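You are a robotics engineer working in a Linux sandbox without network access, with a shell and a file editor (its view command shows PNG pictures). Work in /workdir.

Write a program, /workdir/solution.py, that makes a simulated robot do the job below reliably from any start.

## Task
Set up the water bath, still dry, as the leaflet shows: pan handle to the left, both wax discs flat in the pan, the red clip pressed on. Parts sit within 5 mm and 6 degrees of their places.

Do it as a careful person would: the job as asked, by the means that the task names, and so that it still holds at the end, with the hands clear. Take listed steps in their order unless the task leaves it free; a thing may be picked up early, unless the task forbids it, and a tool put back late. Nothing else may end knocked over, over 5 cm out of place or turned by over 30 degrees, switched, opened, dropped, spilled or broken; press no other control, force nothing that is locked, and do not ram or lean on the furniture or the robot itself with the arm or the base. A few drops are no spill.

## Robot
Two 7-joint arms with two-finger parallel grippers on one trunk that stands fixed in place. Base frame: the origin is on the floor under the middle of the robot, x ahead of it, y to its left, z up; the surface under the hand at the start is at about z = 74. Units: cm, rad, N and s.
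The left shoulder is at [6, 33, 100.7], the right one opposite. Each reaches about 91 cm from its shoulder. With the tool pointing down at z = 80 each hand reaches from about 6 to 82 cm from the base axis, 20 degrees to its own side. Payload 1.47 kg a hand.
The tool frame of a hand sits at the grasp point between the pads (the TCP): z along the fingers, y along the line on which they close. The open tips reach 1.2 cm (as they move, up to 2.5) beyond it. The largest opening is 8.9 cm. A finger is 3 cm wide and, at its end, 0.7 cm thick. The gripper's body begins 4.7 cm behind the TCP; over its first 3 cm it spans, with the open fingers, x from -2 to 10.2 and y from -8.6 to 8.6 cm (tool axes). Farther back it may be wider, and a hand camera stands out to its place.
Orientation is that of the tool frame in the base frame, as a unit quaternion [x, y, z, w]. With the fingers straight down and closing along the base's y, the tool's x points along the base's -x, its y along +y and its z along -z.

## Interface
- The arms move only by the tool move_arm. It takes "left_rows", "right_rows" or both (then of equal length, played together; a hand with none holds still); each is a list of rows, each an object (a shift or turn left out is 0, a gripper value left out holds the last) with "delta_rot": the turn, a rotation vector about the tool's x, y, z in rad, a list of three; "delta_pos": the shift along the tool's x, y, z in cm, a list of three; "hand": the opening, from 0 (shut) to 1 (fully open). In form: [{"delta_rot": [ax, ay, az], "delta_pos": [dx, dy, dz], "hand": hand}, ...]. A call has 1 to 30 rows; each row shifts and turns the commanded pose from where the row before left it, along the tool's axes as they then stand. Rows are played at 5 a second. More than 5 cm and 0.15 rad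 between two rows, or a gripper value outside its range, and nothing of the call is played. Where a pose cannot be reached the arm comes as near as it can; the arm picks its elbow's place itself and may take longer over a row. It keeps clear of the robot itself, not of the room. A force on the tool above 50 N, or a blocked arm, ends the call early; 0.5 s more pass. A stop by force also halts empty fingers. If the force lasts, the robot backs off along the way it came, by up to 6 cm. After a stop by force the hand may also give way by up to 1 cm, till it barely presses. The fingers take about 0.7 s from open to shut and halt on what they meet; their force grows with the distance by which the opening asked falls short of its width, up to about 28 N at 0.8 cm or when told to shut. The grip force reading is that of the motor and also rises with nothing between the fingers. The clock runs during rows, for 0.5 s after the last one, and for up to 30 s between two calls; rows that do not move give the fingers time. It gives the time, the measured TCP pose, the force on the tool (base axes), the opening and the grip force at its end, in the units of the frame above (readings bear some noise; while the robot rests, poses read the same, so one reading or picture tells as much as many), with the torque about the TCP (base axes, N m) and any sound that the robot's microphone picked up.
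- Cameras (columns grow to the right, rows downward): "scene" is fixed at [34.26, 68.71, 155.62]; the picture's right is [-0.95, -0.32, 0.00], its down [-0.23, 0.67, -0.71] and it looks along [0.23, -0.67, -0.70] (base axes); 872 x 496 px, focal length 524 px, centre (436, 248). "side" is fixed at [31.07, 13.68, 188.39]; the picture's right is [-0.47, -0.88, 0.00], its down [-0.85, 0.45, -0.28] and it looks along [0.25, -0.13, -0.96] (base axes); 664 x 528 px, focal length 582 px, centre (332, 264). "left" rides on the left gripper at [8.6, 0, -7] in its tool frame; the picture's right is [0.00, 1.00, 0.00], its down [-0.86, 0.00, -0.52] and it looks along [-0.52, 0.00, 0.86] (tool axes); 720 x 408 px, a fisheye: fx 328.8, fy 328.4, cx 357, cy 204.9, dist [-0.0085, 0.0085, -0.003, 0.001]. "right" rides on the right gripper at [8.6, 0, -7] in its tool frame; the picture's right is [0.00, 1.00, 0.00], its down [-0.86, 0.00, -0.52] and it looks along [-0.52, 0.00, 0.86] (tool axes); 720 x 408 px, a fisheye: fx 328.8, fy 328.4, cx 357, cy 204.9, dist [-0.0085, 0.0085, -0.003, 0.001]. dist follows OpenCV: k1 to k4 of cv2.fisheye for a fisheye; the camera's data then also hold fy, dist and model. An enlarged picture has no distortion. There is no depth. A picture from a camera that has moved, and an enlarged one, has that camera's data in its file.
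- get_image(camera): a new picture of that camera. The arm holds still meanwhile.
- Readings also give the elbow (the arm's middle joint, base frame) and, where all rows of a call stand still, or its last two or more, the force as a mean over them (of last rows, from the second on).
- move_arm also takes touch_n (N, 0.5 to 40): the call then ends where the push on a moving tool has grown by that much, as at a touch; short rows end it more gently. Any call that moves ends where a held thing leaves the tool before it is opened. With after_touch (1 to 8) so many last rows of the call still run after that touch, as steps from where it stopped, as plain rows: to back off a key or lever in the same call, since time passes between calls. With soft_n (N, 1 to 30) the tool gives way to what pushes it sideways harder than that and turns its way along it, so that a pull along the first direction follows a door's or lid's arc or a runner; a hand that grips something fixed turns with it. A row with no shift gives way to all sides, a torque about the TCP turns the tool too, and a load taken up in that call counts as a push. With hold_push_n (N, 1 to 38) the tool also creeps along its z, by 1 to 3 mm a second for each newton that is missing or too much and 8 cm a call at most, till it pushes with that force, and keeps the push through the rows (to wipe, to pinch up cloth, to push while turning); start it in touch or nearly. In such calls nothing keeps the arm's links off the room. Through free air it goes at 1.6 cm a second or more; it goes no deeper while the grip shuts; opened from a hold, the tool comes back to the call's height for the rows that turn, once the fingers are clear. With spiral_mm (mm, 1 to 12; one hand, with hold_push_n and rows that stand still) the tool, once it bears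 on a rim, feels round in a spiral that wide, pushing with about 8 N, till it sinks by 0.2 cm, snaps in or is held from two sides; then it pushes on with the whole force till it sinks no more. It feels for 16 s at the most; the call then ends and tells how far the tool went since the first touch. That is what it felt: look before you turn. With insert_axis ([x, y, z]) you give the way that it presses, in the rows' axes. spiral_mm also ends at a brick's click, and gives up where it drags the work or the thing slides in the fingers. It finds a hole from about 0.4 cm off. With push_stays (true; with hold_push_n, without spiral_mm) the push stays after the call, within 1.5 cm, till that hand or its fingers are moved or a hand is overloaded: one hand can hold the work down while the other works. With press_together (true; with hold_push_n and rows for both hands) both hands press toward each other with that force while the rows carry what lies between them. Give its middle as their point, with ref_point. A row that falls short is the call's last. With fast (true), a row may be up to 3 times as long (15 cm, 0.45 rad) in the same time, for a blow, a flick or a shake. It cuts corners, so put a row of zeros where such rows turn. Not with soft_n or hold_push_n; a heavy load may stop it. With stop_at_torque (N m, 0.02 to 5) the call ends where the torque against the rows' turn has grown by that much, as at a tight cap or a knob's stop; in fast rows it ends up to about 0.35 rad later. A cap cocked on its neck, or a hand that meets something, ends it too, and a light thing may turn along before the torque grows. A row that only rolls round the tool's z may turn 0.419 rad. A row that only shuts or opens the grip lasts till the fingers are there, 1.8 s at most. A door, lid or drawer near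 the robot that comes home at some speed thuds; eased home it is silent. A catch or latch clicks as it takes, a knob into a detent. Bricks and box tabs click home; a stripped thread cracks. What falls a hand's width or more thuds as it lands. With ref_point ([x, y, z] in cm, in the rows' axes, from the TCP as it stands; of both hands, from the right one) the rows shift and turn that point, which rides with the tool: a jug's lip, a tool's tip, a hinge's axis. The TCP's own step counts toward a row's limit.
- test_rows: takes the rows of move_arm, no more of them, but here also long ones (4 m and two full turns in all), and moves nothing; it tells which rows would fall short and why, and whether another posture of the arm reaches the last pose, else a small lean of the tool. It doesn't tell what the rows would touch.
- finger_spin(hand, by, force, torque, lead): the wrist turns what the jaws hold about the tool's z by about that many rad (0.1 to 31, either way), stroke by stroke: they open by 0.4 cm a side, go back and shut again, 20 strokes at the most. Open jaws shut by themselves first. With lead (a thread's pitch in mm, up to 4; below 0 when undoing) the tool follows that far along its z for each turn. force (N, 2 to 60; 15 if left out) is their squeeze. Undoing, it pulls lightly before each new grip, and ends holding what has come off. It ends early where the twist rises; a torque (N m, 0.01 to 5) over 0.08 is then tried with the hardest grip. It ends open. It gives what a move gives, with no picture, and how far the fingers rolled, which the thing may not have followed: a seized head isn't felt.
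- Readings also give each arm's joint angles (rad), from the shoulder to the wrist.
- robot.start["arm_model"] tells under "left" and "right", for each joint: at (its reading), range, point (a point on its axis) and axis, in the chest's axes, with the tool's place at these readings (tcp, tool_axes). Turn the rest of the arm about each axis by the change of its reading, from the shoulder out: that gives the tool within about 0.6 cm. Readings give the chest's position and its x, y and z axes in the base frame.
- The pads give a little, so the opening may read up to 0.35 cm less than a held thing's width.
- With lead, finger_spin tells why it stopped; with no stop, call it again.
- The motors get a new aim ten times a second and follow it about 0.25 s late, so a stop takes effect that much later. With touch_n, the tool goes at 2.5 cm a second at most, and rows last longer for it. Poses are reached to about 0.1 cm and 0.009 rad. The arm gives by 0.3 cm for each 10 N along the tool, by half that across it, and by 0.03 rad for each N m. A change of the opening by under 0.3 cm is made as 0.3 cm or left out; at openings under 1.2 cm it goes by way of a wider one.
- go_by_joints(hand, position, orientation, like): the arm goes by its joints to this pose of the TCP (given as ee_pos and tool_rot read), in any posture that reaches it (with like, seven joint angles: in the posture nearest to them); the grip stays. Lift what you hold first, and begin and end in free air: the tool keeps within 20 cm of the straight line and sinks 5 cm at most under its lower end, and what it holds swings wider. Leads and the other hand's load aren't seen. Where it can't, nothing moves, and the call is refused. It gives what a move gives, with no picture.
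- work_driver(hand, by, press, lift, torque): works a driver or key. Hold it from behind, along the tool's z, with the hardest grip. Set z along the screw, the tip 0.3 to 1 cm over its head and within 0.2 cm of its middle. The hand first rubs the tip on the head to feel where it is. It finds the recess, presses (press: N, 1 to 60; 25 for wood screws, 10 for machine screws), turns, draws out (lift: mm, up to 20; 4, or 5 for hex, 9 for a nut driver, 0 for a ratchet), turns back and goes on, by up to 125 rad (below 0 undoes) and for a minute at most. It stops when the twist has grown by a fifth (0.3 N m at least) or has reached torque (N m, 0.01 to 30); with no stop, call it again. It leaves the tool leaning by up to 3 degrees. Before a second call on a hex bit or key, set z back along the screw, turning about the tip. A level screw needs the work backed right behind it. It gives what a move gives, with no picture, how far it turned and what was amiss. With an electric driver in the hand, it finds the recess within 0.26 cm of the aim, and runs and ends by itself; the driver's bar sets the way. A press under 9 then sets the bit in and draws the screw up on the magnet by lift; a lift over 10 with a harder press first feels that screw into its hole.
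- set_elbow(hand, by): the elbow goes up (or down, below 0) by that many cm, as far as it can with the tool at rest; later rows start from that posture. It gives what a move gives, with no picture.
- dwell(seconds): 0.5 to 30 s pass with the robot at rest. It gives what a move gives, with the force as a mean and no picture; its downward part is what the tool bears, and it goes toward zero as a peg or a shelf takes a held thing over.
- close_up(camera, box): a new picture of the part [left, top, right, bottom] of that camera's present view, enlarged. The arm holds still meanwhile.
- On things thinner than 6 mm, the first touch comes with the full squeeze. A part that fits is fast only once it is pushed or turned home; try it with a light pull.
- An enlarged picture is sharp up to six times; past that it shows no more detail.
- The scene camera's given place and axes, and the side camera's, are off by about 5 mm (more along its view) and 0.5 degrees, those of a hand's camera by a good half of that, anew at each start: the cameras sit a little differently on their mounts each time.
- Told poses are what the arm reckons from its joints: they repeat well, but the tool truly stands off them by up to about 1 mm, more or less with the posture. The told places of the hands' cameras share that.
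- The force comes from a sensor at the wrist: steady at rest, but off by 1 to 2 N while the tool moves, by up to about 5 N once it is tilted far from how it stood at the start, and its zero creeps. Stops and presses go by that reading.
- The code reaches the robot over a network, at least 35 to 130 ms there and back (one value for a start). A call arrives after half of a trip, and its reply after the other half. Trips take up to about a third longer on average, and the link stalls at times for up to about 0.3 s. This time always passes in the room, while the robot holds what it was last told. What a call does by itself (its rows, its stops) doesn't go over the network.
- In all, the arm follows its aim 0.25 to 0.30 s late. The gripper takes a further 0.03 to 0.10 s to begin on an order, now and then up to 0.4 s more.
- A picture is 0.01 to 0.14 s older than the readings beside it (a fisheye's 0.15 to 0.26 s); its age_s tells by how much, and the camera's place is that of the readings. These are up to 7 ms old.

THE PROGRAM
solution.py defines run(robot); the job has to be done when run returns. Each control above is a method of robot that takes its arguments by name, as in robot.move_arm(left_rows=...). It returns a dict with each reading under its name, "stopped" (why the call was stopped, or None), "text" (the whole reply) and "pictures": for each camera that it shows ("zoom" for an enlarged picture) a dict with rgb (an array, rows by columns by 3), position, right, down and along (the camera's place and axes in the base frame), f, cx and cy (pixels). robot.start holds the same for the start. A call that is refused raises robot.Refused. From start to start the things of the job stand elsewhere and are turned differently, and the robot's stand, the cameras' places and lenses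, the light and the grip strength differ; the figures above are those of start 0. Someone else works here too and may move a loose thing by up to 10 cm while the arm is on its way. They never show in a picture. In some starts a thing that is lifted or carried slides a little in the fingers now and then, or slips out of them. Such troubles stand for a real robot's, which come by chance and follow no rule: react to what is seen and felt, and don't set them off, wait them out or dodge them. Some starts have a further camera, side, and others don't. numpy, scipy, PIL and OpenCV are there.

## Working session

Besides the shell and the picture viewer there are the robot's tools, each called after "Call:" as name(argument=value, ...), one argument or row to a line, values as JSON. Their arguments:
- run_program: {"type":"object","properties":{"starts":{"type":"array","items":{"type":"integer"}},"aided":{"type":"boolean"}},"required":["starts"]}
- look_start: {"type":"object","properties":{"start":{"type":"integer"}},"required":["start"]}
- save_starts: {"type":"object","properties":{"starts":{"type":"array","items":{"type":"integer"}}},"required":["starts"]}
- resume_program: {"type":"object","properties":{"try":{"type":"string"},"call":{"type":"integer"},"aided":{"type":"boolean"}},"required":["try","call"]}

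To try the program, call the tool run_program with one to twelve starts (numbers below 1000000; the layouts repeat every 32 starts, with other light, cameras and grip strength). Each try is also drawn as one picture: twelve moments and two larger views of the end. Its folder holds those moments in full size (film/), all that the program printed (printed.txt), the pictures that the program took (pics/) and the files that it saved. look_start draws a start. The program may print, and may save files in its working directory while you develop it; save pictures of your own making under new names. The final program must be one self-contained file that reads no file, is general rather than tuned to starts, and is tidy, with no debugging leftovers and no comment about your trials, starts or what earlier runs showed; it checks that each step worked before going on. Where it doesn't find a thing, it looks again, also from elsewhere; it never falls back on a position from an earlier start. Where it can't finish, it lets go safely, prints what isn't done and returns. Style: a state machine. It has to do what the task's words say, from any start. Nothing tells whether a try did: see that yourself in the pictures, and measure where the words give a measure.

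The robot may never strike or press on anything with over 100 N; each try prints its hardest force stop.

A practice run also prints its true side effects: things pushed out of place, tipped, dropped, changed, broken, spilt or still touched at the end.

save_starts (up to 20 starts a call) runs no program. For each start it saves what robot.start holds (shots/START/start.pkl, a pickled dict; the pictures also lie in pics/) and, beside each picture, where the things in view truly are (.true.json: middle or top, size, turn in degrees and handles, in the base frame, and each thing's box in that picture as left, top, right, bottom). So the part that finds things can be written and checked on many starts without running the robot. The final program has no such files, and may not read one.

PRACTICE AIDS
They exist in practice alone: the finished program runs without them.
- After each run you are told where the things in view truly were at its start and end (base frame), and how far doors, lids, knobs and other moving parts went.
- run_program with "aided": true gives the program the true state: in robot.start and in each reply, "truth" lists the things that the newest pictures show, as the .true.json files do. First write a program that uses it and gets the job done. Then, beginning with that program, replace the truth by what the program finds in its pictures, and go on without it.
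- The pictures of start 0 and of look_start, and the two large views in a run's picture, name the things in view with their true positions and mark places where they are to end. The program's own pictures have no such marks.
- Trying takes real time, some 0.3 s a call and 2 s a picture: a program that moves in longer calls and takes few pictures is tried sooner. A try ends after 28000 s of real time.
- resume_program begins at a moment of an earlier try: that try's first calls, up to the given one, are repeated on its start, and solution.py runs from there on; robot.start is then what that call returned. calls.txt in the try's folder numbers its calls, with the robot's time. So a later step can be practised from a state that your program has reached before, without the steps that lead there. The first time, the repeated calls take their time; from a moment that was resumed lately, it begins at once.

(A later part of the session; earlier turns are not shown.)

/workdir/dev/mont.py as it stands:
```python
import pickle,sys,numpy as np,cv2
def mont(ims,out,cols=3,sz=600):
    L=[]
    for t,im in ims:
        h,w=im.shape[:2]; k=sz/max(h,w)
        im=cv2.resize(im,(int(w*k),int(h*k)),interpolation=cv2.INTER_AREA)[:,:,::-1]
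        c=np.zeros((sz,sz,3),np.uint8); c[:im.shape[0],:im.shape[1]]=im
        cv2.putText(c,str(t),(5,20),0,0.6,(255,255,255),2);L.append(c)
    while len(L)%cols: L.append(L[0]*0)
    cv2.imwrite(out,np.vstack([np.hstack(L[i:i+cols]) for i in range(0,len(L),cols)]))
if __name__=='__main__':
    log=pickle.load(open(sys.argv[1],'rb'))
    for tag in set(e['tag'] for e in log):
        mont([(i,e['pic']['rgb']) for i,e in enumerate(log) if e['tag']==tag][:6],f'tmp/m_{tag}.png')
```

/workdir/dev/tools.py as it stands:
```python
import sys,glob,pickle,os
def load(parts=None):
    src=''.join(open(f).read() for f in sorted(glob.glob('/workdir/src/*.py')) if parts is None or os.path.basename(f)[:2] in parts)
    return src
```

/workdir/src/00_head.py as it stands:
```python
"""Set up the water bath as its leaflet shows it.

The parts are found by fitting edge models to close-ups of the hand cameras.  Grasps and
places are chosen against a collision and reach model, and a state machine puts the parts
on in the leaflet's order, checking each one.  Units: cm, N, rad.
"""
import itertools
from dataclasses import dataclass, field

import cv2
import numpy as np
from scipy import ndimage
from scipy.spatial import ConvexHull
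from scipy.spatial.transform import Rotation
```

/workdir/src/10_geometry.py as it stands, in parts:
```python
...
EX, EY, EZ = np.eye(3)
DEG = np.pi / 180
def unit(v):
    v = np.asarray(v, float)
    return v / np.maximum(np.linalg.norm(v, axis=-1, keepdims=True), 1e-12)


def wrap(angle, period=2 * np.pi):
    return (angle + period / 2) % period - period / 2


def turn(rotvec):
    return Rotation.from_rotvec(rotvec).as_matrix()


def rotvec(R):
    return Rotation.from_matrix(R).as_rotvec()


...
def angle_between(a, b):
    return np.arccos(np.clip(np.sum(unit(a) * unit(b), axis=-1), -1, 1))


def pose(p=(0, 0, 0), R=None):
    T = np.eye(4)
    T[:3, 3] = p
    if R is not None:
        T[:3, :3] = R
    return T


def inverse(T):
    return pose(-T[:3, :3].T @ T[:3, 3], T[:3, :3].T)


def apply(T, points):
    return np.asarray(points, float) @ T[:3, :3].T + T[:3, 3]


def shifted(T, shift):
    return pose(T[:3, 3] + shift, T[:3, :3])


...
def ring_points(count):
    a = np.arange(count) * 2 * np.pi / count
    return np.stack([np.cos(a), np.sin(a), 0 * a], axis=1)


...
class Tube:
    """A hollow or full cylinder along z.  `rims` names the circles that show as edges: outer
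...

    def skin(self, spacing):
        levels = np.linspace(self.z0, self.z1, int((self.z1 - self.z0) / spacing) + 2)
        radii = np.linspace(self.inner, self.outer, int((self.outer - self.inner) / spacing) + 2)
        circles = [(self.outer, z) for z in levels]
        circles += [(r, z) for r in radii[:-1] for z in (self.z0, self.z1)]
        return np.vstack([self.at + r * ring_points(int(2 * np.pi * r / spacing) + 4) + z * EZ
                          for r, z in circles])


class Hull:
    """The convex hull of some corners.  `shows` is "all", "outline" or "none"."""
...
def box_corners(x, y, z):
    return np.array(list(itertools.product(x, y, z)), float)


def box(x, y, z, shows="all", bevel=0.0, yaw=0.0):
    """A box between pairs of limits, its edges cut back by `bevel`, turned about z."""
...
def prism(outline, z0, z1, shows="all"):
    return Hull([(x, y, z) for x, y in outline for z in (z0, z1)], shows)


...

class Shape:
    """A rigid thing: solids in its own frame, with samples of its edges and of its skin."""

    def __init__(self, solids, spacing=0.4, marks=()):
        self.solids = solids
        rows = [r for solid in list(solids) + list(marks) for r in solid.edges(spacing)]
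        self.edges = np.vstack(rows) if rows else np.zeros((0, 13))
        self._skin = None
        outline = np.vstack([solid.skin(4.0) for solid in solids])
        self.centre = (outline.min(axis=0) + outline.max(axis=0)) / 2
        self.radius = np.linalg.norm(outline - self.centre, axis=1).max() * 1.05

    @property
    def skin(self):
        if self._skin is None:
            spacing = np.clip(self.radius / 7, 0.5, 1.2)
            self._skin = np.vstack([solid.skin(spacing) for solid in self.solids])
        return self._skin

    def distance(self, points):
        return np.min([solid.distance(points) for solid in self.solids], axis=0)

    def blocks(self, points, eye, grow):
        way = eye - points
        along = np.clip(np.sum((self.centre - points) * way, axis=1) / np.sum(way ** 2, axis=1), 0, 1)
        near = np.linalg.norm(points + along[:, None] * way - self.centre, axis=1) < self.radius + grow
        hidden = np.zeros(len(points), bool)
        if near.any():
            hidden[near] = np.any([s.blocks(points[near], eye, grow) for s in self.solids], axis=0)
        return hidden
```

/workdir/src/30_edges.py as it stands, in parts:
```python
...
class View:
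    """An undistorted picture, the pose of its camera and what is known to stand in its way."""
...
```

```bash
cd /workdir; python3 - <<'E'
import re
s=open('src/10_geometry.py').read()
i=s.index('class Shape:')
s=s[:i]+'''class Shape:
    """A rigid thing: solids in its own frame, with samples of its edges and of its skin.
    `marks` add edges but no matter."""

    def __init__(self, solids, spacing=0.4, marks=()):
        self.solids, self.spacing, self.marks = list(solids), spacing, list(marks)
        outlines = [solid.outline() for solid in self.solids]
        self.bounds = [(o.min(axis=0), o.max(axis=0)) for o in outlines]
        self.outline = np.vstack(outlines)
        self.centre = (self.outline.min(axis=0) + self.outline.max(axis=0)) / 2
        self.radius = np.linalg.norm(self.outline - self.centre, axis=1).max()

    @cached_property
    def edges(self):
        return np.vstack([rows for solid in self.solids + self.marks
                          for rows in solid.edges(self.spacing)])

    @cached_property
    def skin(self):
        return np.vstack([solid.skin(np.clip(np.linalg.norm(high - low) / 12, 0.4, 2.5))
                          for solid, (low, high) in zip(self.solids, self.bounds)])

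    def gap_to(self, points, most):
        """The least distance from the points to the shape, up to `most`."""
        points = points[np.sum((points - self.centre) ** 2, axis=1) < (self.radius + most) ** 2]
        for solid, (low, high) in zip(self.solids, self.bounds):
            near = points[np.all((points > low - abs(most)) & (points < high + abs(most)), axis=1)]
            if len(near):
                most = min(most, solid.distance(near).min())
        return most

    def blocks(self, points, eye, grow):
        way = eye - points
        along = np.sum((self.centre - points) * way, axis=1) / np.sum(way ** 2, axis=1)
        nearest = points + np.clip(along, 0, 1)[:, None] * way
        near = np.linalg.norm(nearest - self.centre, axis=1) < self.radius + grow
        hidden = np.zeros(len(points), bool)
        if near.any():
            hidden[near] = np.any([s.blocks(points[near], eye, grow) for s in self.solids], axis=0)
        return hidden


def clearance(shape, T, things, most):
    """The least distance, up to `most`, between a shape at pose T and (shape, pose) pairs."""
    centre, least = apply(T, shape.centre), most
    for other, place in things:
        if np.linalg.norm(apply(place, other.centre) - centre) < shape.radius + other.radius + least:
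            relative = inverse(place) @ T
            gap = other.gap_to(apply(relative, shape.skin), max(least, 1.0))
            if gap < 1.0 and other.radius < 20:
                gap = shape.gap_to(apply(inverse(relative), other.skin), gap)
            least = min(least, gap)
    return least
'''
s=s.replace('''    def skin(self, spacing):
        levels =''','''    def outline(self):
        ring = self.at + self.outer * ring_points(24)
        return np.vstack([ring + self.z0 * EZ, ring + self.z1 * EZ])

    def skin(self, spacing):
        spacing = min(spacing, 0.8)
        levels =''')
s=s.replace('''    def skin(self, spacing):
        points = [self.hull.points[self.hull.vertices]]''','''    def outline(self):
        return self.hull.points[self.hull.vertices]

    def skin(self, spacing):
        points = [self.outline()]''')
open('src/10_geometry.py','w').write(s)
s=open('src/00_head.py').read()
s=s.replace("from dataclasses import dataclass, field\n","from dataclasses import dataclass, field\nfrom functools import cached_property, lru_cache\n")
open('src/00_head.py','w').write(s)
E
cat > src/20_shapes.py <<'E'

# ---------------------------------------------------------------------------------------------
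# The things and the hand.  A part's origin is the middle of its foot.  In the finished bath all
# parts have the warmer's axes: x to the robot's right, y away from it.
# ---------------------------------------------------------------------------------------------

PLATE_TOP, BOARD_THICKNESS = 5.75, 1.3
TAB_X, TAB_TOP = 4.635, 10.2
SLOT_X, EYE_X, CLIP_TOP = 0.962, -0.83, 2.2
STEM_LENGTH = 7.6

WARMER = Shape([Tube(0, 6.43, 4.9, PLATE_TOP - 0.1, rims="ot", sides=False),
                box(both(7.47), both(7.47), (0.53, 4.92), "outline", bevel=0.5),
                box((2.4, 4.5), (-8.8, -7.4), (1.4, 3.5), "none")], 0.5)
BOARD = Shape([box(both(38), (-17, 15), (-BOARD_THICKNESS, 0))], 1.0)
TABLE = Shape([box(both(90), (-21, 60), (-9, -BOARD_THICKNESS), "none")])
BLOCK = Shape([box((10.5, 13.5), (7.5, 10.5), (0, 4.5))], 0.2)
PEG = Shape([box((14.05, 14.35), (-0.2, 1.2), (0, 1.8))], 0.1)
LEAFLET = Shape([prism([(0, 0), (19.3, 26.5), (19.3, 0)], -21, 21)], 1.0)

POT = Shape([Tube(6.9, 7.16, 5.7, 5.92, rims="ot it", sides=False),
             Tube(6.9, 7.05, 0.5, 5.7, rims=""),
             Tube(0, 6.9, 0, 0.25, rims="", sides=False)]
            + [box(both(1.54), (s * 7.0, s * 8.73), (3.75, 5.1), "outline", bevel=0.15)
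               for s in both(1)], 0.5)
TRIVET = Shape([Tube(2.575, 3.79, 0, 1.62)]
               + [box((3.5, 6.5), both(0.27), (0, 1.6), yaw=k * 120 * DEG) for k in range(3)], 0.3)
COLLAR = Shape([Tube(4.58, 7.6, 0.8, 1.04, rims="ot it", sides=False),
                Tube(6.2, 6.7, 0, 0.8, rims="", sides=False)]
               + [Tube(0, 0.78, 1.04, 2.72, at=(0, s * 6.4), rims="ot") for s in both(1)], 0.4,
               marks=[Tube(4.39, 5, 0.75, 1, rims="ib", sides=False)])
PAN = Shape([Tube(4.23, 4.485, 8.2, 8.41, rims="ot it", sides=False),
             Tube(4.1, 4.21, 0.3, 8.2, rims=""),
             Tube(0, 4.1, 0, 0.22, rims="", sides=False),
             Hull(np.vstack([box_corners((4.487, 4.783), both(0.68), (7.86, TAB_TOP - 0.18)),
                             box_corners((4.487, 4.783), both(0.5), (TAB_TOP,))])),
             box((-14.45, -5.83), both(0.87), (7.14, 8.51), "outline", bevel=0.25),
             box((-6, -4.3), both(0.59), (7.75, 7.98))], 0.25,
            marks=[Tube(3.93, 5, 0.27, 1, rims="ib", sides=False)])
DISC = Shape([Tube(0, 2.59, 0, 1.6, rims="", sides=False)], 0.3,
             marks=[Tube(0, 2.585, 0.1, 1.53)])
CLIP = Shape([box((0.274, 1.65), both(1.18), (0, CLIP_TOP)),
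              prism([(x, s * y) for x, y in ((0.32, 0.8), (-1.23, 0.8), (-1.63, 0.4))
                     for s in both(1)], 1.03, CLIP_TOP + 0.03)], 0.12,
             marks=[Tube(0, 0.47, 1, CLIP_TOP + 0.03, at=(EYE_X, 0), rims="ot", sides=False)])
THERMOMETER = Shape([Tube(0, 1.89, 0, 1.22), Tube(0, 0.42, -0.8, 0.02, rims=""),
                     Tube(0, 0.14, 0.5 - STEM_LENGTH, -0.5, rims=""),
                     Hull(np.vstack([0.14 * ring_points(12) + (0.5 - STEM_LENGTH) * EZ,
                                     [-STEM_LENGTH * EZ]]), "outline")], 0.2)

FULL_GAP, PAD_HALF_WIDTH = 8.9, 1.55
CAMERA_MOUNT = pose((8.625, 0, -7.09), turn(-31.144 * DEG * EY) @ turn(90 * DEG * EZ))
HAND_BODY = Hull(np.vstack([box_corners(both(2.3), both(5.05), (-4.7,)),
                            box_corners(both(3.8), both(5.05), (-16,))]), "none")
WRIST = [box((-5.8, -3.3), both(1.6), (-12, -8.2), "none"),
         Hull(apply(CAMERA_MOUNT, box_corners(both(1.5), both(1.5), (-2.9, 0.2))), "none"),
         Hull(np.vstack([box_corners((3, 4), both(0.7), (-13.2, -11.6)),
                         box_corners((8.5, 10), both(0.7), (-10, -8.2))]), "none"),
         Tube(0, 4.8, -21, -15, rims="", sides=False),
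         prism(10 * ring_points(8)[:, :2], -30, -20, "none")]


def finger_reach(gap):
    """How far the fingertips stand beyond the TCP at an opening."""
    return np.sqrt(5.5 ** 2 - (gap / 2 - 0.9) ** 2) - 3.04


def finger_solids(gap, side):
    y, tip = gap / 2, finger_reach(gap)

    def slab(half_outline, y0, y1):
        return Hull([(s * x, side * (y + dy), tip - depth) for x, depth in half_outline
                     for s in both(1) for dy in (y0, y1)], "outline")

    def link(joints, radius, half_width, shows):
        return Hull([(x, side * (cy + a), cz + b) for x in both(half_width) for cy, cz in joints
                     for a, b, _ in radius * ring_points(12)], shows)

    pivot = (y + 2.6, tip - 6.05)
    inner_pivot = (y + 1.09, tip - 4.58)
    swing = unit(np.subtract(pivot, (3.5, -9.09)))
    knuckle = pivot + 1.6 * swing[::-1] * [1, -1] - 0.5 * swing
    return [slab([(1.57, 3.99), (1.57, 0.37), (1.46, 0.11), (1.2, 0)], 0.2, 0.69),
            slab([(1.545, 3.86), (1.545, 0.33), (1.3, 0.09)], 0.01, 0.2),
            slab([(0.73, 4.2), (0.73, 1.38), (0.63, 1.01), (0.37, 0.75), (0, 0.65)], 0.69, 1.4),
            link([inner_pivot, (2, -7.59)], 0.6, 1.32, "outline"),
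            link([inner_pivot, pivot], 0.68, 0.9, "none"),
            link([pivot, knuckle, (4.5, -9.09)], 0.7, 0.7, "none")]


@lru_cache(maxsize=None)
def _hand_shape(gap, whole):
    return Shape(finger_solids(gap, 1) + finger_solids(gap, -1) + [HAND_BODY] + WRIST * whole, 0.15)


def fingers_shape(gap):
    """What the hand's own camera can see of it."""
    return _hand_shape(round(float(gap), 2), False)


def hand_shape(gap):
    """All that must keep clear of things."""
    return _hand_shape(round(float(gap), 1), True)

E
cat > src/50_arm.py <<'E'

# ---------------------------------------------------------------------------------------------
# Arms
# ---------------------------------------------------------------------------------------------

class Trouble(Exception):
    """A step did not go as planned."""


def tool_down(yaw, lean=0.0):
    """Fingers down and the camera on the side `yaw`, then leant so that they point that way."""
    return turn(yaw * EZ) @ turn(-lean * EY) @ np.diag([1.0, -1, -1])


def blend(a, b, share):
    return pose(a[:3, 3] + share * (b[:3, 3] - a[:3, 3]),
                a[:3, :3] @ turn(share * rotvec(a[:3, :3].T @ b[:3, :3])))


def separation(a, b):
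    """The distance and the angle between two poses."""
    return np.linalg.norm(a[:3, 3] - b[:3, 3]), np.linalg.norm(rotvec(a[:3, :3].T @ b[:3, :3]))


class Chain:
    """An arm's joints, to tell beforehand what it can reach.  All works on stacks of poses."""

    LEAST_ELBOW_BEND, SPARE = 0.78, 0.22

    def __init__(self, model, chest, tool):
        self.rest, self.tool = np.array(model["at"]), tool
        self.points = apply(chest, model["point"])
        self.axes = unit(model["axis"]) @ chest[:3, :3].T
        self.low, self.high = np.transpose(np.add(model["range"], [self.SPARE, -self.SPARE]))
        self.low[3] = self.LEAST_ELBOW_BEND

    def forward(self, joints):
        """Tool poses, and the joints' axes and points."""
        R, p = np.tile(np.eye(3), (len(joints), 1, 1)), np.zeros((len(joints), 3))
        axes, points = [], []
        for axis, point, angle in zip(self.axes, self.points, (joints - self.rest).T):
            axes.append(R @ axis)
            points.append(R @ point + p)
            R = R @ turn(np.outer(angle, axis))
            p = points[-1] - R @ point
        moved = np.tile(np.eye(4), (len(joints), 1, 1))
        moved[:, :3, :3], moved[:, :3, 3] = R, p
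        return moved @ self.tool, np.stack(axes, axis=1), np.stack(points, axis=1)

    def solve(self, targets, seed=None):
        """Joint angles for tool poses, and which of the poses are in easy reach."""
        targets = np.asarray(targets)
        joints = self._guess(targets) if seed is None else np.array(seed, float)
        for _ in range(18):
            tools, axes, points = self.forward(joints)
            twist = rotvec(targets[:, :3, :3] @ tools[:, :3, :3].transpose(0, 2, 1))
            miss = np.hstack([targets[:, :3, 3] - tools[:, :3, 3], 25 * twist])
            rates = np.concatenate([np.cross(axes, tools[:, None, :3, 3] - points), 25 * axes], 2)
            ease = -joints * [0, 0, 0.3, 0, 0.05, 0, 0]
            rest = miss - np.einsum("nj,njk->nk", ease, rates)
            pull = np.linalg.solve(rates.transpose(0, 2, 1) @ rates + np.eye(6), rest[..., None])
            step = ease + (rates @ pull)[..., 0]
            joints += step / np.maximum(1, np.abs(step).max(axis=1, keepdims=True) / 0.5)
            joints[:, :6] = np.clip(joints[:, :6], self.low[:6], self.high[:6])
        if seed is None:
            joints[:, 6] = wrap(joints[:, 6])
        return joints, (np.linalg.norm(miss, axis=1) < 0.2) & (np.abs(joints[:, 6]) < self.high[6])

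    def _guess(self, targets):
        wrist = targets[:, :3, 3] - 25 * targets[:, :3, 2] - self.points[0]
        joints = np.tile([0, 0.2, 0, 1.8, 0, 1.2, 0], (len(targets), 1)).astype(float)
        joints[:, 0] = np.arctan2(wrist[:, 1], wrist[:, 0]) * self.axes[0, 2]
        tools, axes, _ = self.forward(joints)
        twist = rotvec(targets[:, :3, :3] @ tools[:, :3, :3].transpose(0, 2, 1))
        joints[:, 6] = np.sum(twist * axes[:, 6], axis=1)
        return joints

    def strain(self, joints):
        """A cost for postures near the limits of reach."""
        return (3 * np.maximum(1.15 - joints[:, 3], 0) + 2 * np.maximum(np.abs(joints[:, 6]) - 2.4, 0)
                + 0.5 * np.maximum(np.abs(joints[:, 4]) - 0.9, 0))


class Arm:
    """One arm with its readings and its camera."""

    def __init__(self, robot, side):
        self.robot, self.side, self.reading = robot, side, robot.start
        chest = pose(robot.start["chest position"], np.transpose(robot.start["chest axes"]))
        self.chain = Chain(robot.start["arm_model"][side], chest, self.tool)
        self.outward = np.sign(self.chain.points[0, 1])
        self.aim = self.tool
        self.lens = robot.start["pictures"][side]
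        self.camera_error = np.eye(4)

    def read(self, name):
        return np.array(self.reading[f"{self.side}_{name}"], float)

    @property
    def tool(self):
        return pose(self.read("ee_pos"), Rotation.from_quat(self.read("tool_rot")).as_matrix())

    @property
    def gap(self):
        return float(self.read("finger_gap"))

    @property
    def joints(self):
        return self.read("joint angles")

    def rows_to(self, targets, step, turn_step):
        """Rows that lead the commanded pose through the targets, with the pose after each."""
        rows, poses, last = [], [], self.aim
        for target in targets:
            distance, angle = separation(last, target)
            count, first = int(max(distance / step, angle / turn_step)) + 1, last
            for k in range(1, count + 1):
                poses.append(blend(first, target, k / count))
                change, last = inverse(last) @ poses[-1], poses[-1]
                rows.append({"delta_pos": change[:3, 3].tolist(),
                             "delta_rot": rotvec(change[:3, :3]).tolist()})
        return rows, poses

    def play(self, rows, **options):
        self.reading = self.robot.move_arm(**{self.side + "_rows": rows}, **options)
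        return self.reading["stopped"]

    def move(self, targets, step=3.5, turn_step=0.13, gap=None, **options):
        """Go through the target poses.  Returns why the arm stopped early, or None."""
        rows, poses = self.rows_to(targets, step, turn_step)
        if gap is not None:
            rows[0]["hand"] = float(np.clip(gap / FULL_GAP, 0, 1))
        for first in range(0, len(rows), 30):
            stopped = self.play(rows[first:first + 30], **options)
            self.aim = self.tool if stopped else poses[first:first + 30][-1]
            if stopped:
                return stopped
        return None

    def set_gap(self, gap):
        self.play([{"hand": float(np.clip(gap / FULL_GAP, 0, 1))}])

    def rest(self, seconds=0.5):
        self.reading = self.robot.dwell(seconds=seconds)

    def go_by_joints(self, target):
        joints = self.chain.solve([target])[0][0]
        self.reading = self.robot.go_by_joints(
            hand=self.side, position=target[:3, 3].tolist(),
            orientation=Rotation.from_matrix(target[:3, :3]).as_quat().tolist(),
            like=joints.tolist())
        self.aim = target

    def look(self, points=None):
        """A close-up of some points of the base frame, or of the middle of the camera's view."""
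        size = np.array(self.lens["rgb"].shape[1::-1])
        middle, half = size / 2, size[1] / 2
        if points is not None:
            local = apply(inverse(self.tool @ CAMERA_MOUNT), points)
            spread = self.lens["f"] * angle_between(local, EZ)[:, None] * unit(local[:, :2])
            pixels = np.clip(spread + [self.lens["cx"], self.lens["cy"]], 0, size)
            half = np.clip(np.ptp(pixels, axis=0).max() / 2 + 10, 40, half)
            middle = np.clip((pixels.min(axis=0) + pixels.max(axis=0)) / 2, half, size - half)
        corners = np.concatenate([middle - half, middle + half])
        picture = self.robot.close_up(camera=self.side, box=[int(c) for c in corners])["pictures"]["zoom"]
        axes = np.transpose([picture[name] for name in ("right", "down", "along")])
        told = pose(picture["position"], Rotation.from_matrix(axes).as_matrix())
        return View(picture, told @ self.camera_error,
                    [(fingers_shape(self.gap), told @ inverse(CAMERA_MOUNT))])

E
cat > dev/build.py <<'E'
import sys; sys.path.insert(0,'/workdir/dev')
from tools import load
parts=sys.argv[1].split(',') if len(sys.argv)>1 and sys.argv[1]!='all' else None
s=load(parts)
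for f in sys.argv[2:]: s+='\n'+open(f).read()
open('/workdir/solution.py','w').write(s); compile(s,'solution.py','exec')
E
cat > dev/t2.py <<'E'
import sys; sys.path.insert(0,'/workdir/dev')
from tools import *
import time
exec(load(['00','10','20','30','50']))
np.set_printoptions(precision=3,suppress=True,linewidth=170)
print(CAMERA_MOUNT)
class R: start=pickle.load(open('shots/0/start.pkl','rb'))
a=Arm(R,'right')
print(a.chain.forward(np.array([[0.075, 0.168, -0.335, 2.047, 0.07, 0.935, -1.744]]))[0])
T=[pose([x,-33,z],tool_down(0.3,l*DEG)) for x,z,l in[(50,80,0),(75,80,0),(76,80,0),(77,80,0),(78,80,0),(73,95,0),(74,95,0),(75,95,0),(80,95,20),(70,96,90),(70,96,60),(60,115,21)]]
t=time.time(); q,ok=a.chain.solve(T); print(q,ok,time.time()-t)
t=time.time(); q,ok=a.chain.solve(T*40); print(time.time()-t)
for g in(8.88,5.36,1.36):
    h=hand_shape(g); print(g,finger_reach(g),len(h.skin),h.bounds[5], h.solids[5].outline()[np.argmax(h.solids[5].outline()[:,1])])
for n in 'POT TRIVET COLLAR PAN DISC CLIP THERMOMETER WARMER'.split(): print(n,len(globals()[n].skin),len(globals()[n].edges))
t=time.time()
for i in range(20): c=clearance(h,pose([0,0,8+i*.2],tool_down(0)),[(PAN,pose()),(POT,pose([20,0,0])),(TABLE,pose()),(BOARD,pose())],2)
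print(c,(time.time()-t)/20)
E
python3 dev/t2.py
```

```text
[[ 0.    -0.856 -0.517  8.625]
 [ 1.     0.     0.     0.   ]
 [ 0.    -0.517  0.856 -7.09 ]
 [ 0.     0.     0.     1.   ]]
[[[  0.123   0.992   0.003  54.122]
  [  0.992  -0.123   0.    -45.076]
  [  0.001   0.003  -1.     90.043]
  [  0.      0.      0.      1.   ]]]
[[-0.001  0.187  0.     2.352  0.001  0.602 -0.301]
 [-0.     0.977  0.     1.048  0.     1.117 -0.3  ]
 [-0.     1.036  0.     0.942  0.     1.164 -0.3  ]
 [-0.     1.108  0.     0.811  0.     1.223 -0.3  ]
 [-0.     1.18   0.     0.78   0.     1.286 -0.3  ]
 [-0.     0.78   0.     0.961  0.     1.4   -0.3  ]
 [-0.     0.849  0.     0.842  0.     1.45  -0.3  ]
 [-0.     0.928  0.     0.78   0.     1.51  -0.3  ]
 [-0.04   0.749  0.018  1.124  0.122  0.94  -0.384]
 [-0.141  0.318  0.009  2.212  2.628  1.022 -2.857]
 [-0.018  0.254  0.023  1.994  2.044  0.285 -2.217]
 [-0.049 -0.051  0.     1.693  0.135  1.156 -0.381]] [ True  True  True  True False  True  True False  True False  True  True] 0.0048980712890625
0.0279085636138916
8.88 1.1693229859444134 4881 (array([-0.7 ,  3.8 , -9.79]), array([ 0.7  ,  8.649, -4.189])) [-0.7    8.649 -6.304]
5.36 2.1639984627207562 4937 (array([-0.7 ,  3.8 , -9.79]), array([ 0.7  ,  7.348, -3.193])) [-0.7    7.348 -4.889]
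1.36 2.45559823859059 4957 (array([-0.7 ,  2.6 , -9.79]), array([ 0.7  ,  5.617, -2.894])) [-0.7    5.617 -4.035]
POT 1988 977
TRIVET 692 790
COLLAR 1030 796
PAN 1327 2762
DISC 260 428
CLIP 356 392
THERMOMETER 428 2894
WARMER 1144 609
2 0.0013911724090576172
```

```bash
cd /workdir; python3 - <<'E'
s=open('src/50_arm.py').read()
s=s.replace('''    LEAST_ELBOW_BEND, SPARE = 0.78, 0.22
''','''    SPARE, LEAST_ELBOW_BEND, MOST_FOREARM_ROLL, LEAST_WRIST_BEND = 0.22, 0.78, 2.0, 0.25
''')
s=s.replace('''        self.low[3] = self.LEAST_ELBOW_BEND
''','''        self.low[3:6] = self.LEAST_ELBOW_BEND, -self.MOST_FOREARM_ROLL, self.LEAST_WRIST_BEND
        self.high[4] = self.MOST_FOREARM_ROLL
''')
s=s.replace('''                + 0.5 * np.maximum(np.abs(joints[:, 4]) - 0.9, 0))''','''                + 0.5 * np.maximum(np.abs(joints[:, 4]) - 0.9, 0) + 2 * np.maximum(0.6 - joints[:, 5], 0))''')
open('src/50_arm.py','w').write(s)
E
cat > dev/rec.py <<'E'
import pickle
np.set_printoptions(precision=3,suppress=True,linewidth=170)
class Rec:
    def __init__(s,r): s._r=r; s.start=r.start; s.Refused=r.Refused; s.log=[]; s.last=dict(r.start); s.tag=''; s.truth={}
    def __getattr__(s,n):
        f=getattr(s._r,n)
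        def g(**k):
            r=f(**k)
            if n=='close_up':
                s.log.append(dict(tag=s.tag,cam=k['camera'],pic=r['pictures']['zoom'],state={a:b for a,b in s.last.items() if a not in('pictures','text','arm_model','truth')},truth=r.get('truth')))
            elif n!='test_rows': s.last.update(r)
            return r
        return g
    def save(s): pickle.dump(s.log,open('log.pkl','wb'))
E
cat > dev/x_survey.py <<'E'
def run(robot):
    robot=Rec(robot)
    arms=[Arm(robot,s) for s in('left','right')]
    for a in arms: a.go_by_joints(pose([38,48*a.outward,110],tool_down(0)))
    for a in arms:
        o=a.outward
        robot.tag='survey'
        for y in(40,13):
            a.move([pose([58,y*o,115],tool_down(0,22*DEG))]); a.rest(); a.look()
        robot.tag='leaflet'
        a.move([pose([60,13*o,117],tool_down(-10*o*DEG,48*DEG))]); a.rest(); a.look()
        robot.tag='fingers'
        for g in(8.9,6.5,4,2):
            a.set_gap(g); a.rest(); a.look(apply(a.tool,box_corners(both(1.6),both(g/2+1.6),(-2.5,finger_reach(g)))))
        a.move([pose([38,48*o,110],tool_down(0))],gap=8.9)
        print(a.joints)
    robot.save()
    if abs(robot.start['left_ee_pos'][0]-38.17)<.02:
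        a=arms[1]; T=pose([62,-10,98],tool_down(90*DEG)); a.move([T])
        def rep(tag): print(tag,a.tool[:3,3]-a.aim[:3,3],rotvec(a.tool[:3,:3]@a.aim[:3,:3].T)/DEG,a.tool[:3,3]-T[:3,3])
        rep('arrive'); a.rest(); rep('rest'); a.move([T]); rep('zero')
        for ax in(EX,EY,EZ):
            for k in list(range(1,7))+list(range(5,-1,-1)):
                a.move([shifted(T,ax*.04*k)]); rep(f'{ax} {k}')
        print('end')
E
python3 dev/t2.py | sed -n 9,21p; python3 dev/build.py 00,10,20,30,50 dev/rec.py dev/x_survey.py
```

```text
[[-0.001  0.187  0.     2.352  0.001  0.602 -0.301]
 [-0.     0.977  0.     1.048  0.     1.117 -0.3  ]
 [-0.     1.036  0.     0.942  0.     1.164 -0.3  ]
 [-0.     1.108  0.     0.811  0.     1.223 -0.3  ]
 [-0.     1.18   0.     0.78   0.     1.286 -0.3  ]
 [-0.     0.78   0.     0.961  0.     1.4   -0.3  ]
 [-0.     0.849  0.     0.842  0.     1.45  -0.3  ]
 [-0.     0.928  0.     0.78   0.     1.51  -0.3  ]
 [-0.04   0.749  0.018  1.124  0.122  0.94  -0.384]
 [-0.368  0.312  0.185  2.265  2.     1.048 -2.891]
 [-0.012  0.254  0.017  1.994  2.     0.286 -2.215]
 [-0.049 -0.051  0.     1.693  0.135  1.156 -0.381]] [ True  True  True  True False  True  True False  True False False  True] 0.005031585693359375
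0.02909111976623535
```

Call:
run_program(
  starts=[0],
  aided=true,
)

```text
start 0: the program ran to its end; ended at 86 s after 85 calls; force stops 0; side effects: none; picture: runs/007_start0/film.png
truly, at the start (base frame, cm): enamel pot middle [67.9, 28.0, 78.3], turned 167.0 degrees; trivet middle [50.5, 28.6, 76.1], turned 93.0 degrees; steam collar middle [71.1, -41.2, 76.7], turned -77.0 degrees; melting pan middle [53.5, -40.2, 80.4], turned -83.0 degrees; wax disc middle [49.2, 10.5, 76.1], turned -114.0 degrees; wax disc middle [62.2, 10.4, 76.1], turned 8.0 degrees; dial thermometer middle [54.1, -20.8, 77.2], turned 48.0 degrees; thermometer clip middle [62.6, -22.7, 76.4], turned -18.0 degrees; wax warmer middle [62.4, -7.0, 78.2], turned -90.0 degrees; yellow work board middle [62.0, -7.0, 76.9], turned -90.0 degrees
truly, at the end (base frame, cm): enamel pot middle [67.9, 28.0, 78.3], turned 167.0 degrees; trivet middle [50.5, 28.6, 76.1], turned 93.0 degrees; steam collar middle [71.1, -41.2, 76.7], turned -77.0 degrees; melting pan middle [53.5, -40.2, 80.4], turned -83.0 degrees; wax disc middle [49.2, 10.5, 76.1], turned -114.0 degrees; wax disc middle [62.2, 10.4, 76.1], turned 8.0 degrees; dial thermometer middle [54.1, -20.8, 77.2], turned 48.0 degrees; thermometer clip middle [62.6, -22.7, 76.4], turned -18.0 degrees; wax warmer middle [62.4, -7.0, 78.2], turned -90.0 degrees; yellow work board middle [62.0, -7.0, 76.9], turned -90.0 degrees; water bath leaflet middle [92.2, 2.8, 87.3], turned -98.0 degrees
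  0.06 -0.08]
[1. 0. 0.] 3 [-0.1   0.06 -0.08] [0.081 0.081 0.162] [ 0.02  0.06 -0.08]
[1. 0. 0.] 4 [-0.01  0.   -0.07] [0.081 0.081 0.162] [ 0.15  0.   -0.07]
[1. 0. 0.] 5 [-0.06  0.03 -0.06] [0.081 0.081 0.162] [ 0.14  0.03 -0.06]
[1. 0. 0.] 6 [-0.01  0.07 -0.06] [0.081 0.081 0.162] [ 0.23  0.07 -0.06]
[1. 0. 0.] 5 [-0.07  0.03 -0.08] [0.081 0.081 0.162] [ 0.13  0.03 -0.08]
[1. 0. 0.] 4 [-0.02  0.04 -0.06] [0.081 0.081 0.162] [ 0.14  0.04 -0.06]
[1. 0. 0.] 3 [ 0.02  0.04 -0.07] [0.081 0.081 0.162] [ 0.14  0.04 -0.07]
[1. 0. 0.] 2 [-0.05 -0.03 -0.06] [0.081 0.081 0.162] [ 0.03 -0.03 -0.06]
[1. 0. 0.] 1 [-0.01 -0.02 -0.06] [0.081 0.081 0.162] [ 0.03 -0.02 -0.06]
[1. 0. 0.] 0 [-0.08  0.07 -0.04] [0.081 0.081 0.162] [-0.08  0.07 -0.04]
[0. 1. 0.] 1 [-0.08  0.02 -0.05] [0.081 0.081 0.162] [-0.08  0.06 -0.05]
[0. 1. 0.] 2 [ 0.01 -0.02 -0.09] [0.081 0.081 0.162] [ 0.01  0.06 -0.09]
[0. 1. 0.] 3 [-0.02  0.07 -0.08] [0.081 0.081 0.162] [-0.02  0.19 -0.08]
[0. 1. 0.] 4 [-0.02  0.02 -0.08] [0.081 0.081 0.162] [-0.02  0.18 -0.08]
[0. 1. 0.] 5 [-0.01 -0.03 -0.08] [0.081 0.081 0.162] [-0.01  0.17 -0.08]
[0. 1. 0.] 6 [-0.05  0.04 -0.08] [0.081 0.081 0.162] [-0.05  0.28 -0.08]
[0. 1. 0.] 5 [-0.05  0.07 -0.08] [0.081 0.081 0.162] [-0.05  0.27 -0.08]
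[0. 1. 0.] 4 [-0.01 -0.01 -0.07] [0.081 0.081 0.162] [-0.01  0.15 -0.07]
[0. 1. 0.] 3 [-0.02  0.04 -0.07] [0.081 0.081 0.162] [-0.02  0.16 -0.07]
[0. 1. 0.] 2 [-0.02  0.08 -0.07] [0.081 0.081 0.162] [-0.02  0.16 -0.07]
[0. 1. 0.] 1 [ 0.03  0.02 -0.1 ] [0.081 0.081 0.162] [ 0.03  0.06 -0.1 ]
[0. 1. 0.] 0 [ 0.03  0.07 -0.09] [0.081 0.081 0.162] [ 0.03  0.07 -0.09]
[0. 0. 1.] 1 [-0.08  0.03  0.02] [0.081 0.081 0.162] [-0.08  0.03  0.06]
[0. 0. 1.] 2 [-0.09  0.02 -0.06] [0.081 0.081 0.162] [-0.09  0.02  0.02]
[0. 0. 1.] 3 [-0.09  0.02 -0.1 ] [0.081 0.081 0.162] [-0.09  0.02  0.02]
[0. 0. 1.] 4 [-0.08  0.05 -0.04] [0.081 0.081 0.162] [-0.08  0.05  0.12]
[0. 0. 1.] 5 [-0.08  0.05 -0.08] [0.081 0.081 0.162] [-0.08  0.05  0.12]
[0. 0. 1.] 6 [-0.09  0.03 -0.06] [0.081 0.081 0.162] [-0.09  0.03  0.18]
[0. 0. 1.] 5 [-0.06  0.02 -0.08] [0.081 0.081 0.162] [-0.06  0.02  0.12]
[0. 0. 1.] 4 [-0.07  0.02 -0.05] [0.081 0.081 0.162] [-0.07  0.02  0.11]
[0. 0. 1.] 3 [-0.07  0.03  0.  ] [0.081 0.081 0.162] [-0.07  0.03  0.12]
[0. 0. 1.] 2 [-0.09  0.03 -0.07] [0.081 0.081 0.162] [-0.09  0.03  0.01]
[0. 0. 1.] 1 [-0.09  0.03 -0.02] [0.081 0.081 0.162] [-0.09  0.03  0.02]
[0. 0. 1.] 0 [-0.06  0.03 -0.1 ] [0.081 0.081 0.162] [-0.06  0.03 -0.1 ]
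end
```

```bash
cd /workdir; cat > dev/t3.py <<'E'
import sys; sys.path.insert(0,'/workdir/dev')
from tools import *
from mont import mont
exec(load(['00','10','20','30','50']))
np.set_printoptions(precision=3,suppress=True,linewidth=170)
log=pickle.load(open('runs/007_start0/log.pkl','rb'))
def told(p): return pose(p['position'],Rotation.from_matrix(np.array([p['right'],p['down'],p['along']]).T).as_matrix())
for e in log:
    T=told(e['pic'])@inverse(CAMERA_MOUNT); s=e['state']; c=e['cam']
    print(e['tag'],c,T[:3,3],s[c+'_ee_pos'],rotvec(T[:3,:3]@tool_down(0,22*DEG).T)/DEG,rotvec(T[:3,:3]@Rotation.from_quat(s[c+'_tool_rot']).as_matrix().T)/DEG,s[c+'_finger_gap'],round(e['pic']['f']))
print({k:v for k,v in log[0]['pic'].items() if k!='rgb'})
mont([(e['tag'],e['pic']['rgb']) for e in (log[i] for i in(0,1,8,7,2,9,4,12))],'tmp/a.png',cols=4,sz=500)
E
python3 dev/t3.py
```

```text
survey left [ 58.002  39.957 114.999] [57.98, 39.99, 115.02] [-0.014  0.04   0.001] [ 0.098 -0.06   0.023] 8.88 418
survey left [ 57.981  12.926 115.024] [57.98, 12.96, 115.05] [-0.017 -0.013  0.01 ] [-0.017  0.     0.01 ] 8.88 418
leaflet left [ 60.087  12.929 117.006] [60.03, 12.98, 117.01] [ -2.14  -25.932  -9.789] [ 0.049 -0.019  0.086] 8.88 418
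fingers left [ 60.086  12.929 117.006] [60.03, 12.98, 117.01] [ -2.14  -25.929  -9.789] [ 0.05  -0.016  0.086] 8.88 419
fingers left [ 60.086  12.93  117.006] [60.03, 12.98, 117.01] [ -2.135 -25.929  -9.789] [ 0.055 -0.017  0.087] 6.48 473
fingers left [ 60.087  12.929 117.006] [60.03, 12.98, 117.01] [ -2.14  -25.932  -9.789] [-0.055 -0.01   0.04 ] 4.0 638
fingers left [ 60.087  12.92  117.006] [60.03, 12.97, 117.01] [ -2.138 -25.932  -9.796] [-0.052 -0.01   0.034] 2.0 868
survey right [ 58.02  -40.043 114.991] [58.01, -39.98, 114.98] [-0.109  0.167 -0.167] [-0.018 -0.045 -0.033] 8.88 418
survey right [ 57.986 -13.046 115.048] [57.97, -13.0, 115.07] [ 0.019  0.132 -0.007] [ 0.019 -0.08  -0.007] 8.88 418
leaflet right [ 60.017 -13.064 117.057] [59.99, -13.03, 117.02] [  2.354 -25.887  10.06 ] [ 0.044 -0.075  0.069] 8.88 418
fingers right [ 60.016 -13.064 117.047] [59.99, -13.03, 117.01] [  2.354 -25.881  10.057] [ 0.044 -0.068  0.066] 8.88 420
fingers right [ 60.016 -13.064 117.047] [59.99, -13.03, 117.01] [  2.354 -25.881  10.057] [ 0.044 -0.068  0.066] 6.48 473
fingers right [ 60.015 -13.064 117.047] [59.99, -13.03, 117.01] [  2.357 -25.881  10.056] [ 0.047 -0.068  0.066] 4.0 638
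fingers right [ 60.016 -13.064 117.047] [59.99, -13.03, 117.01] [  2.354 -25.881  10.057] [ 0.044 -0.068  0.066] 2.0 868
{'position': array([ 63.35,  39.96, 124.8 ]), 'right': array([-0., -1.,  0.]), 'down': array([-0.987,  0.   ,  0.16 ]), 'along': array([-0.16 , -0.   , -0.987]), 'f': 418.0, 'cx': 352.5, 'cy': 362.0, 'age_s': 0.235}
```

View /workdir/tmp/a.png

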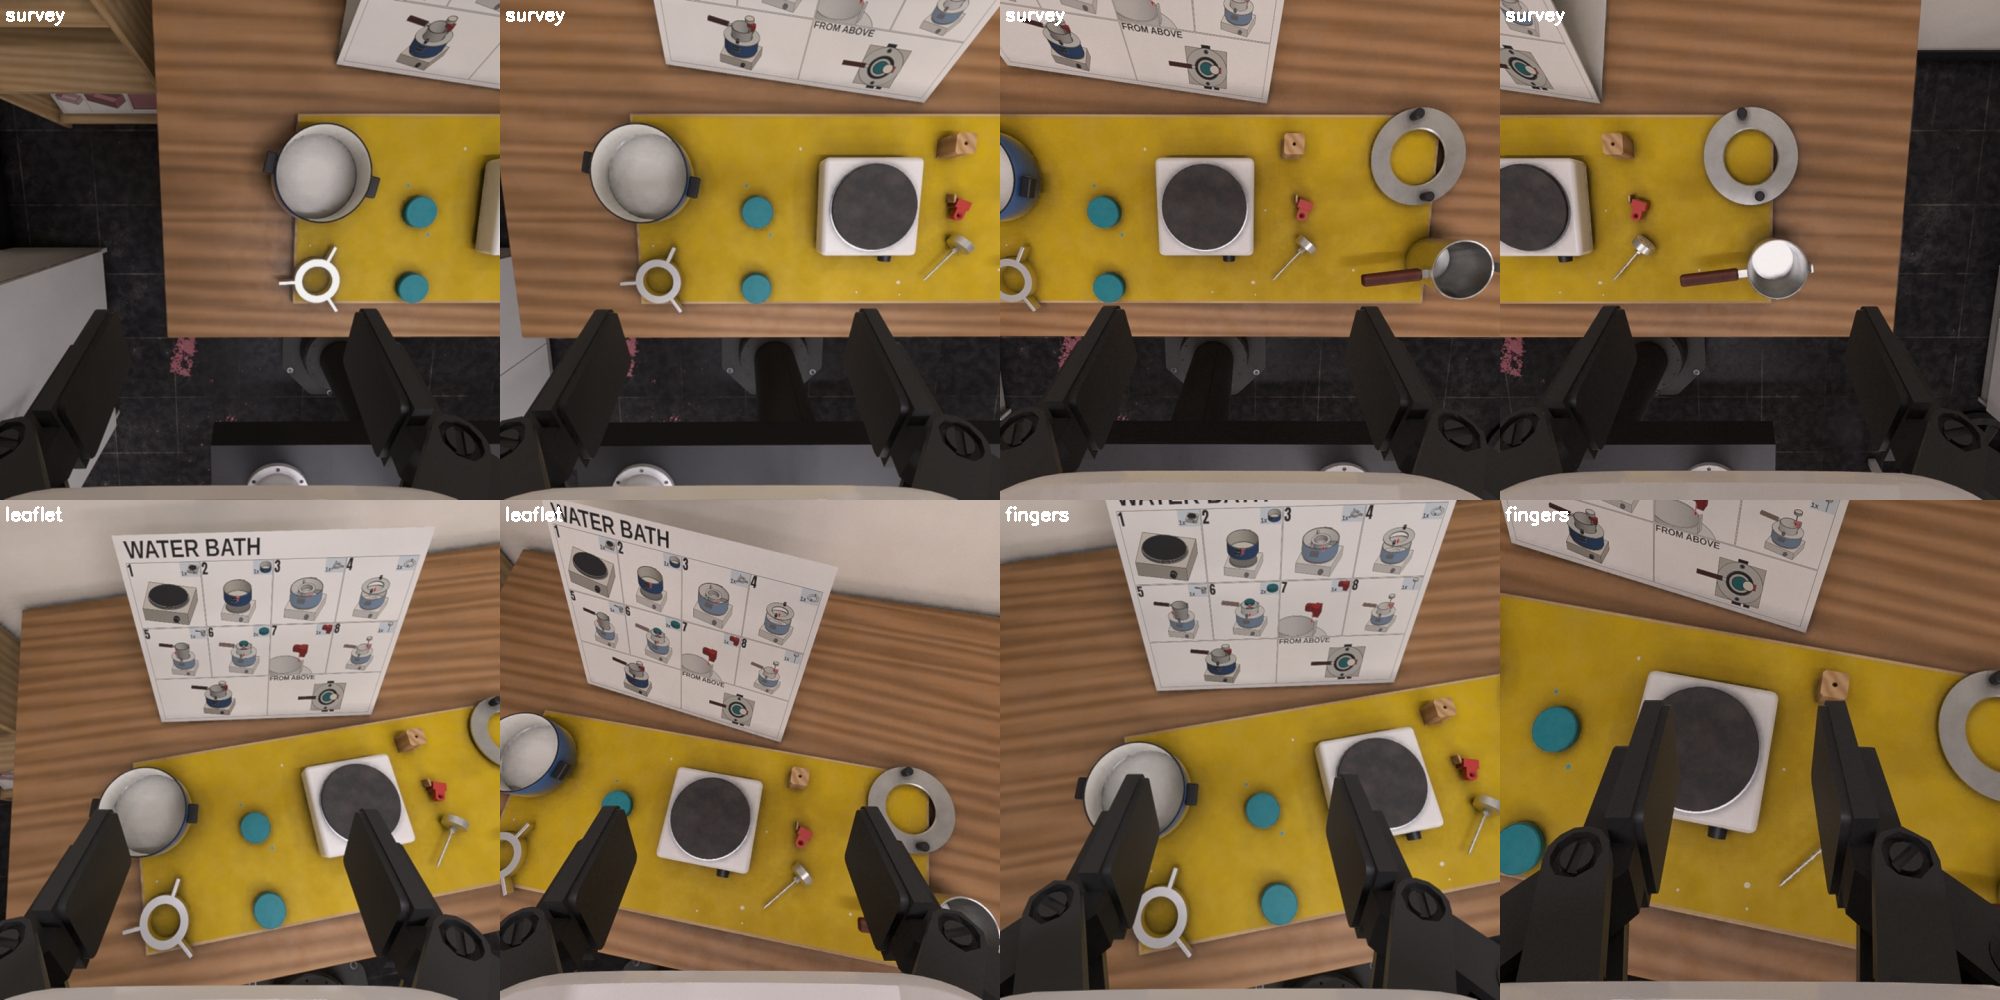

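```bash
cd /workdir; python3 - <<'E'
s=open('dev/x_survey.py').read()
i=s.index("    robot.save()\n")
s=s[:i]+'''    if abs(robot.start['left_ee_pos'][0]-38.17)<.02:
        a=arms[1]; T=pose([62.5,-22.7,84],tool_down(70*DEG)); a.move([shifted(T,15*EZ),T]); robot.tag='step'
        def rep(tag):
            a.rest(); v=a.look(apply(pose([62.5,-22.7,75.3]),box_corners(both(2),both(2),(0,2)))); C=v.camera@inverse(CAMERA_MOUNT)
            robot.log[-1]['aim']=a.aim
        rep('arrive')
        for ax in(EX,EY):
            for k in list(range(1,7))+list(range(5,-1,-1)):
                a.move([shifted(T,ax*.04*k)]); rep(f'{ax} {k}')
        a.move([shifted(T,15*EZ)])
    robot.save()
'''
s=s.replace("        print(a.joints)\n","").replace("(8.9,6.5,4,2)","(6.5,3)")
open('dev/x_survey.py','w').write(s)
E
python3 dev/build.py 00,10,20,30,50 dev/rec.py dev/x_survey.py
```

```text
(no output)
```

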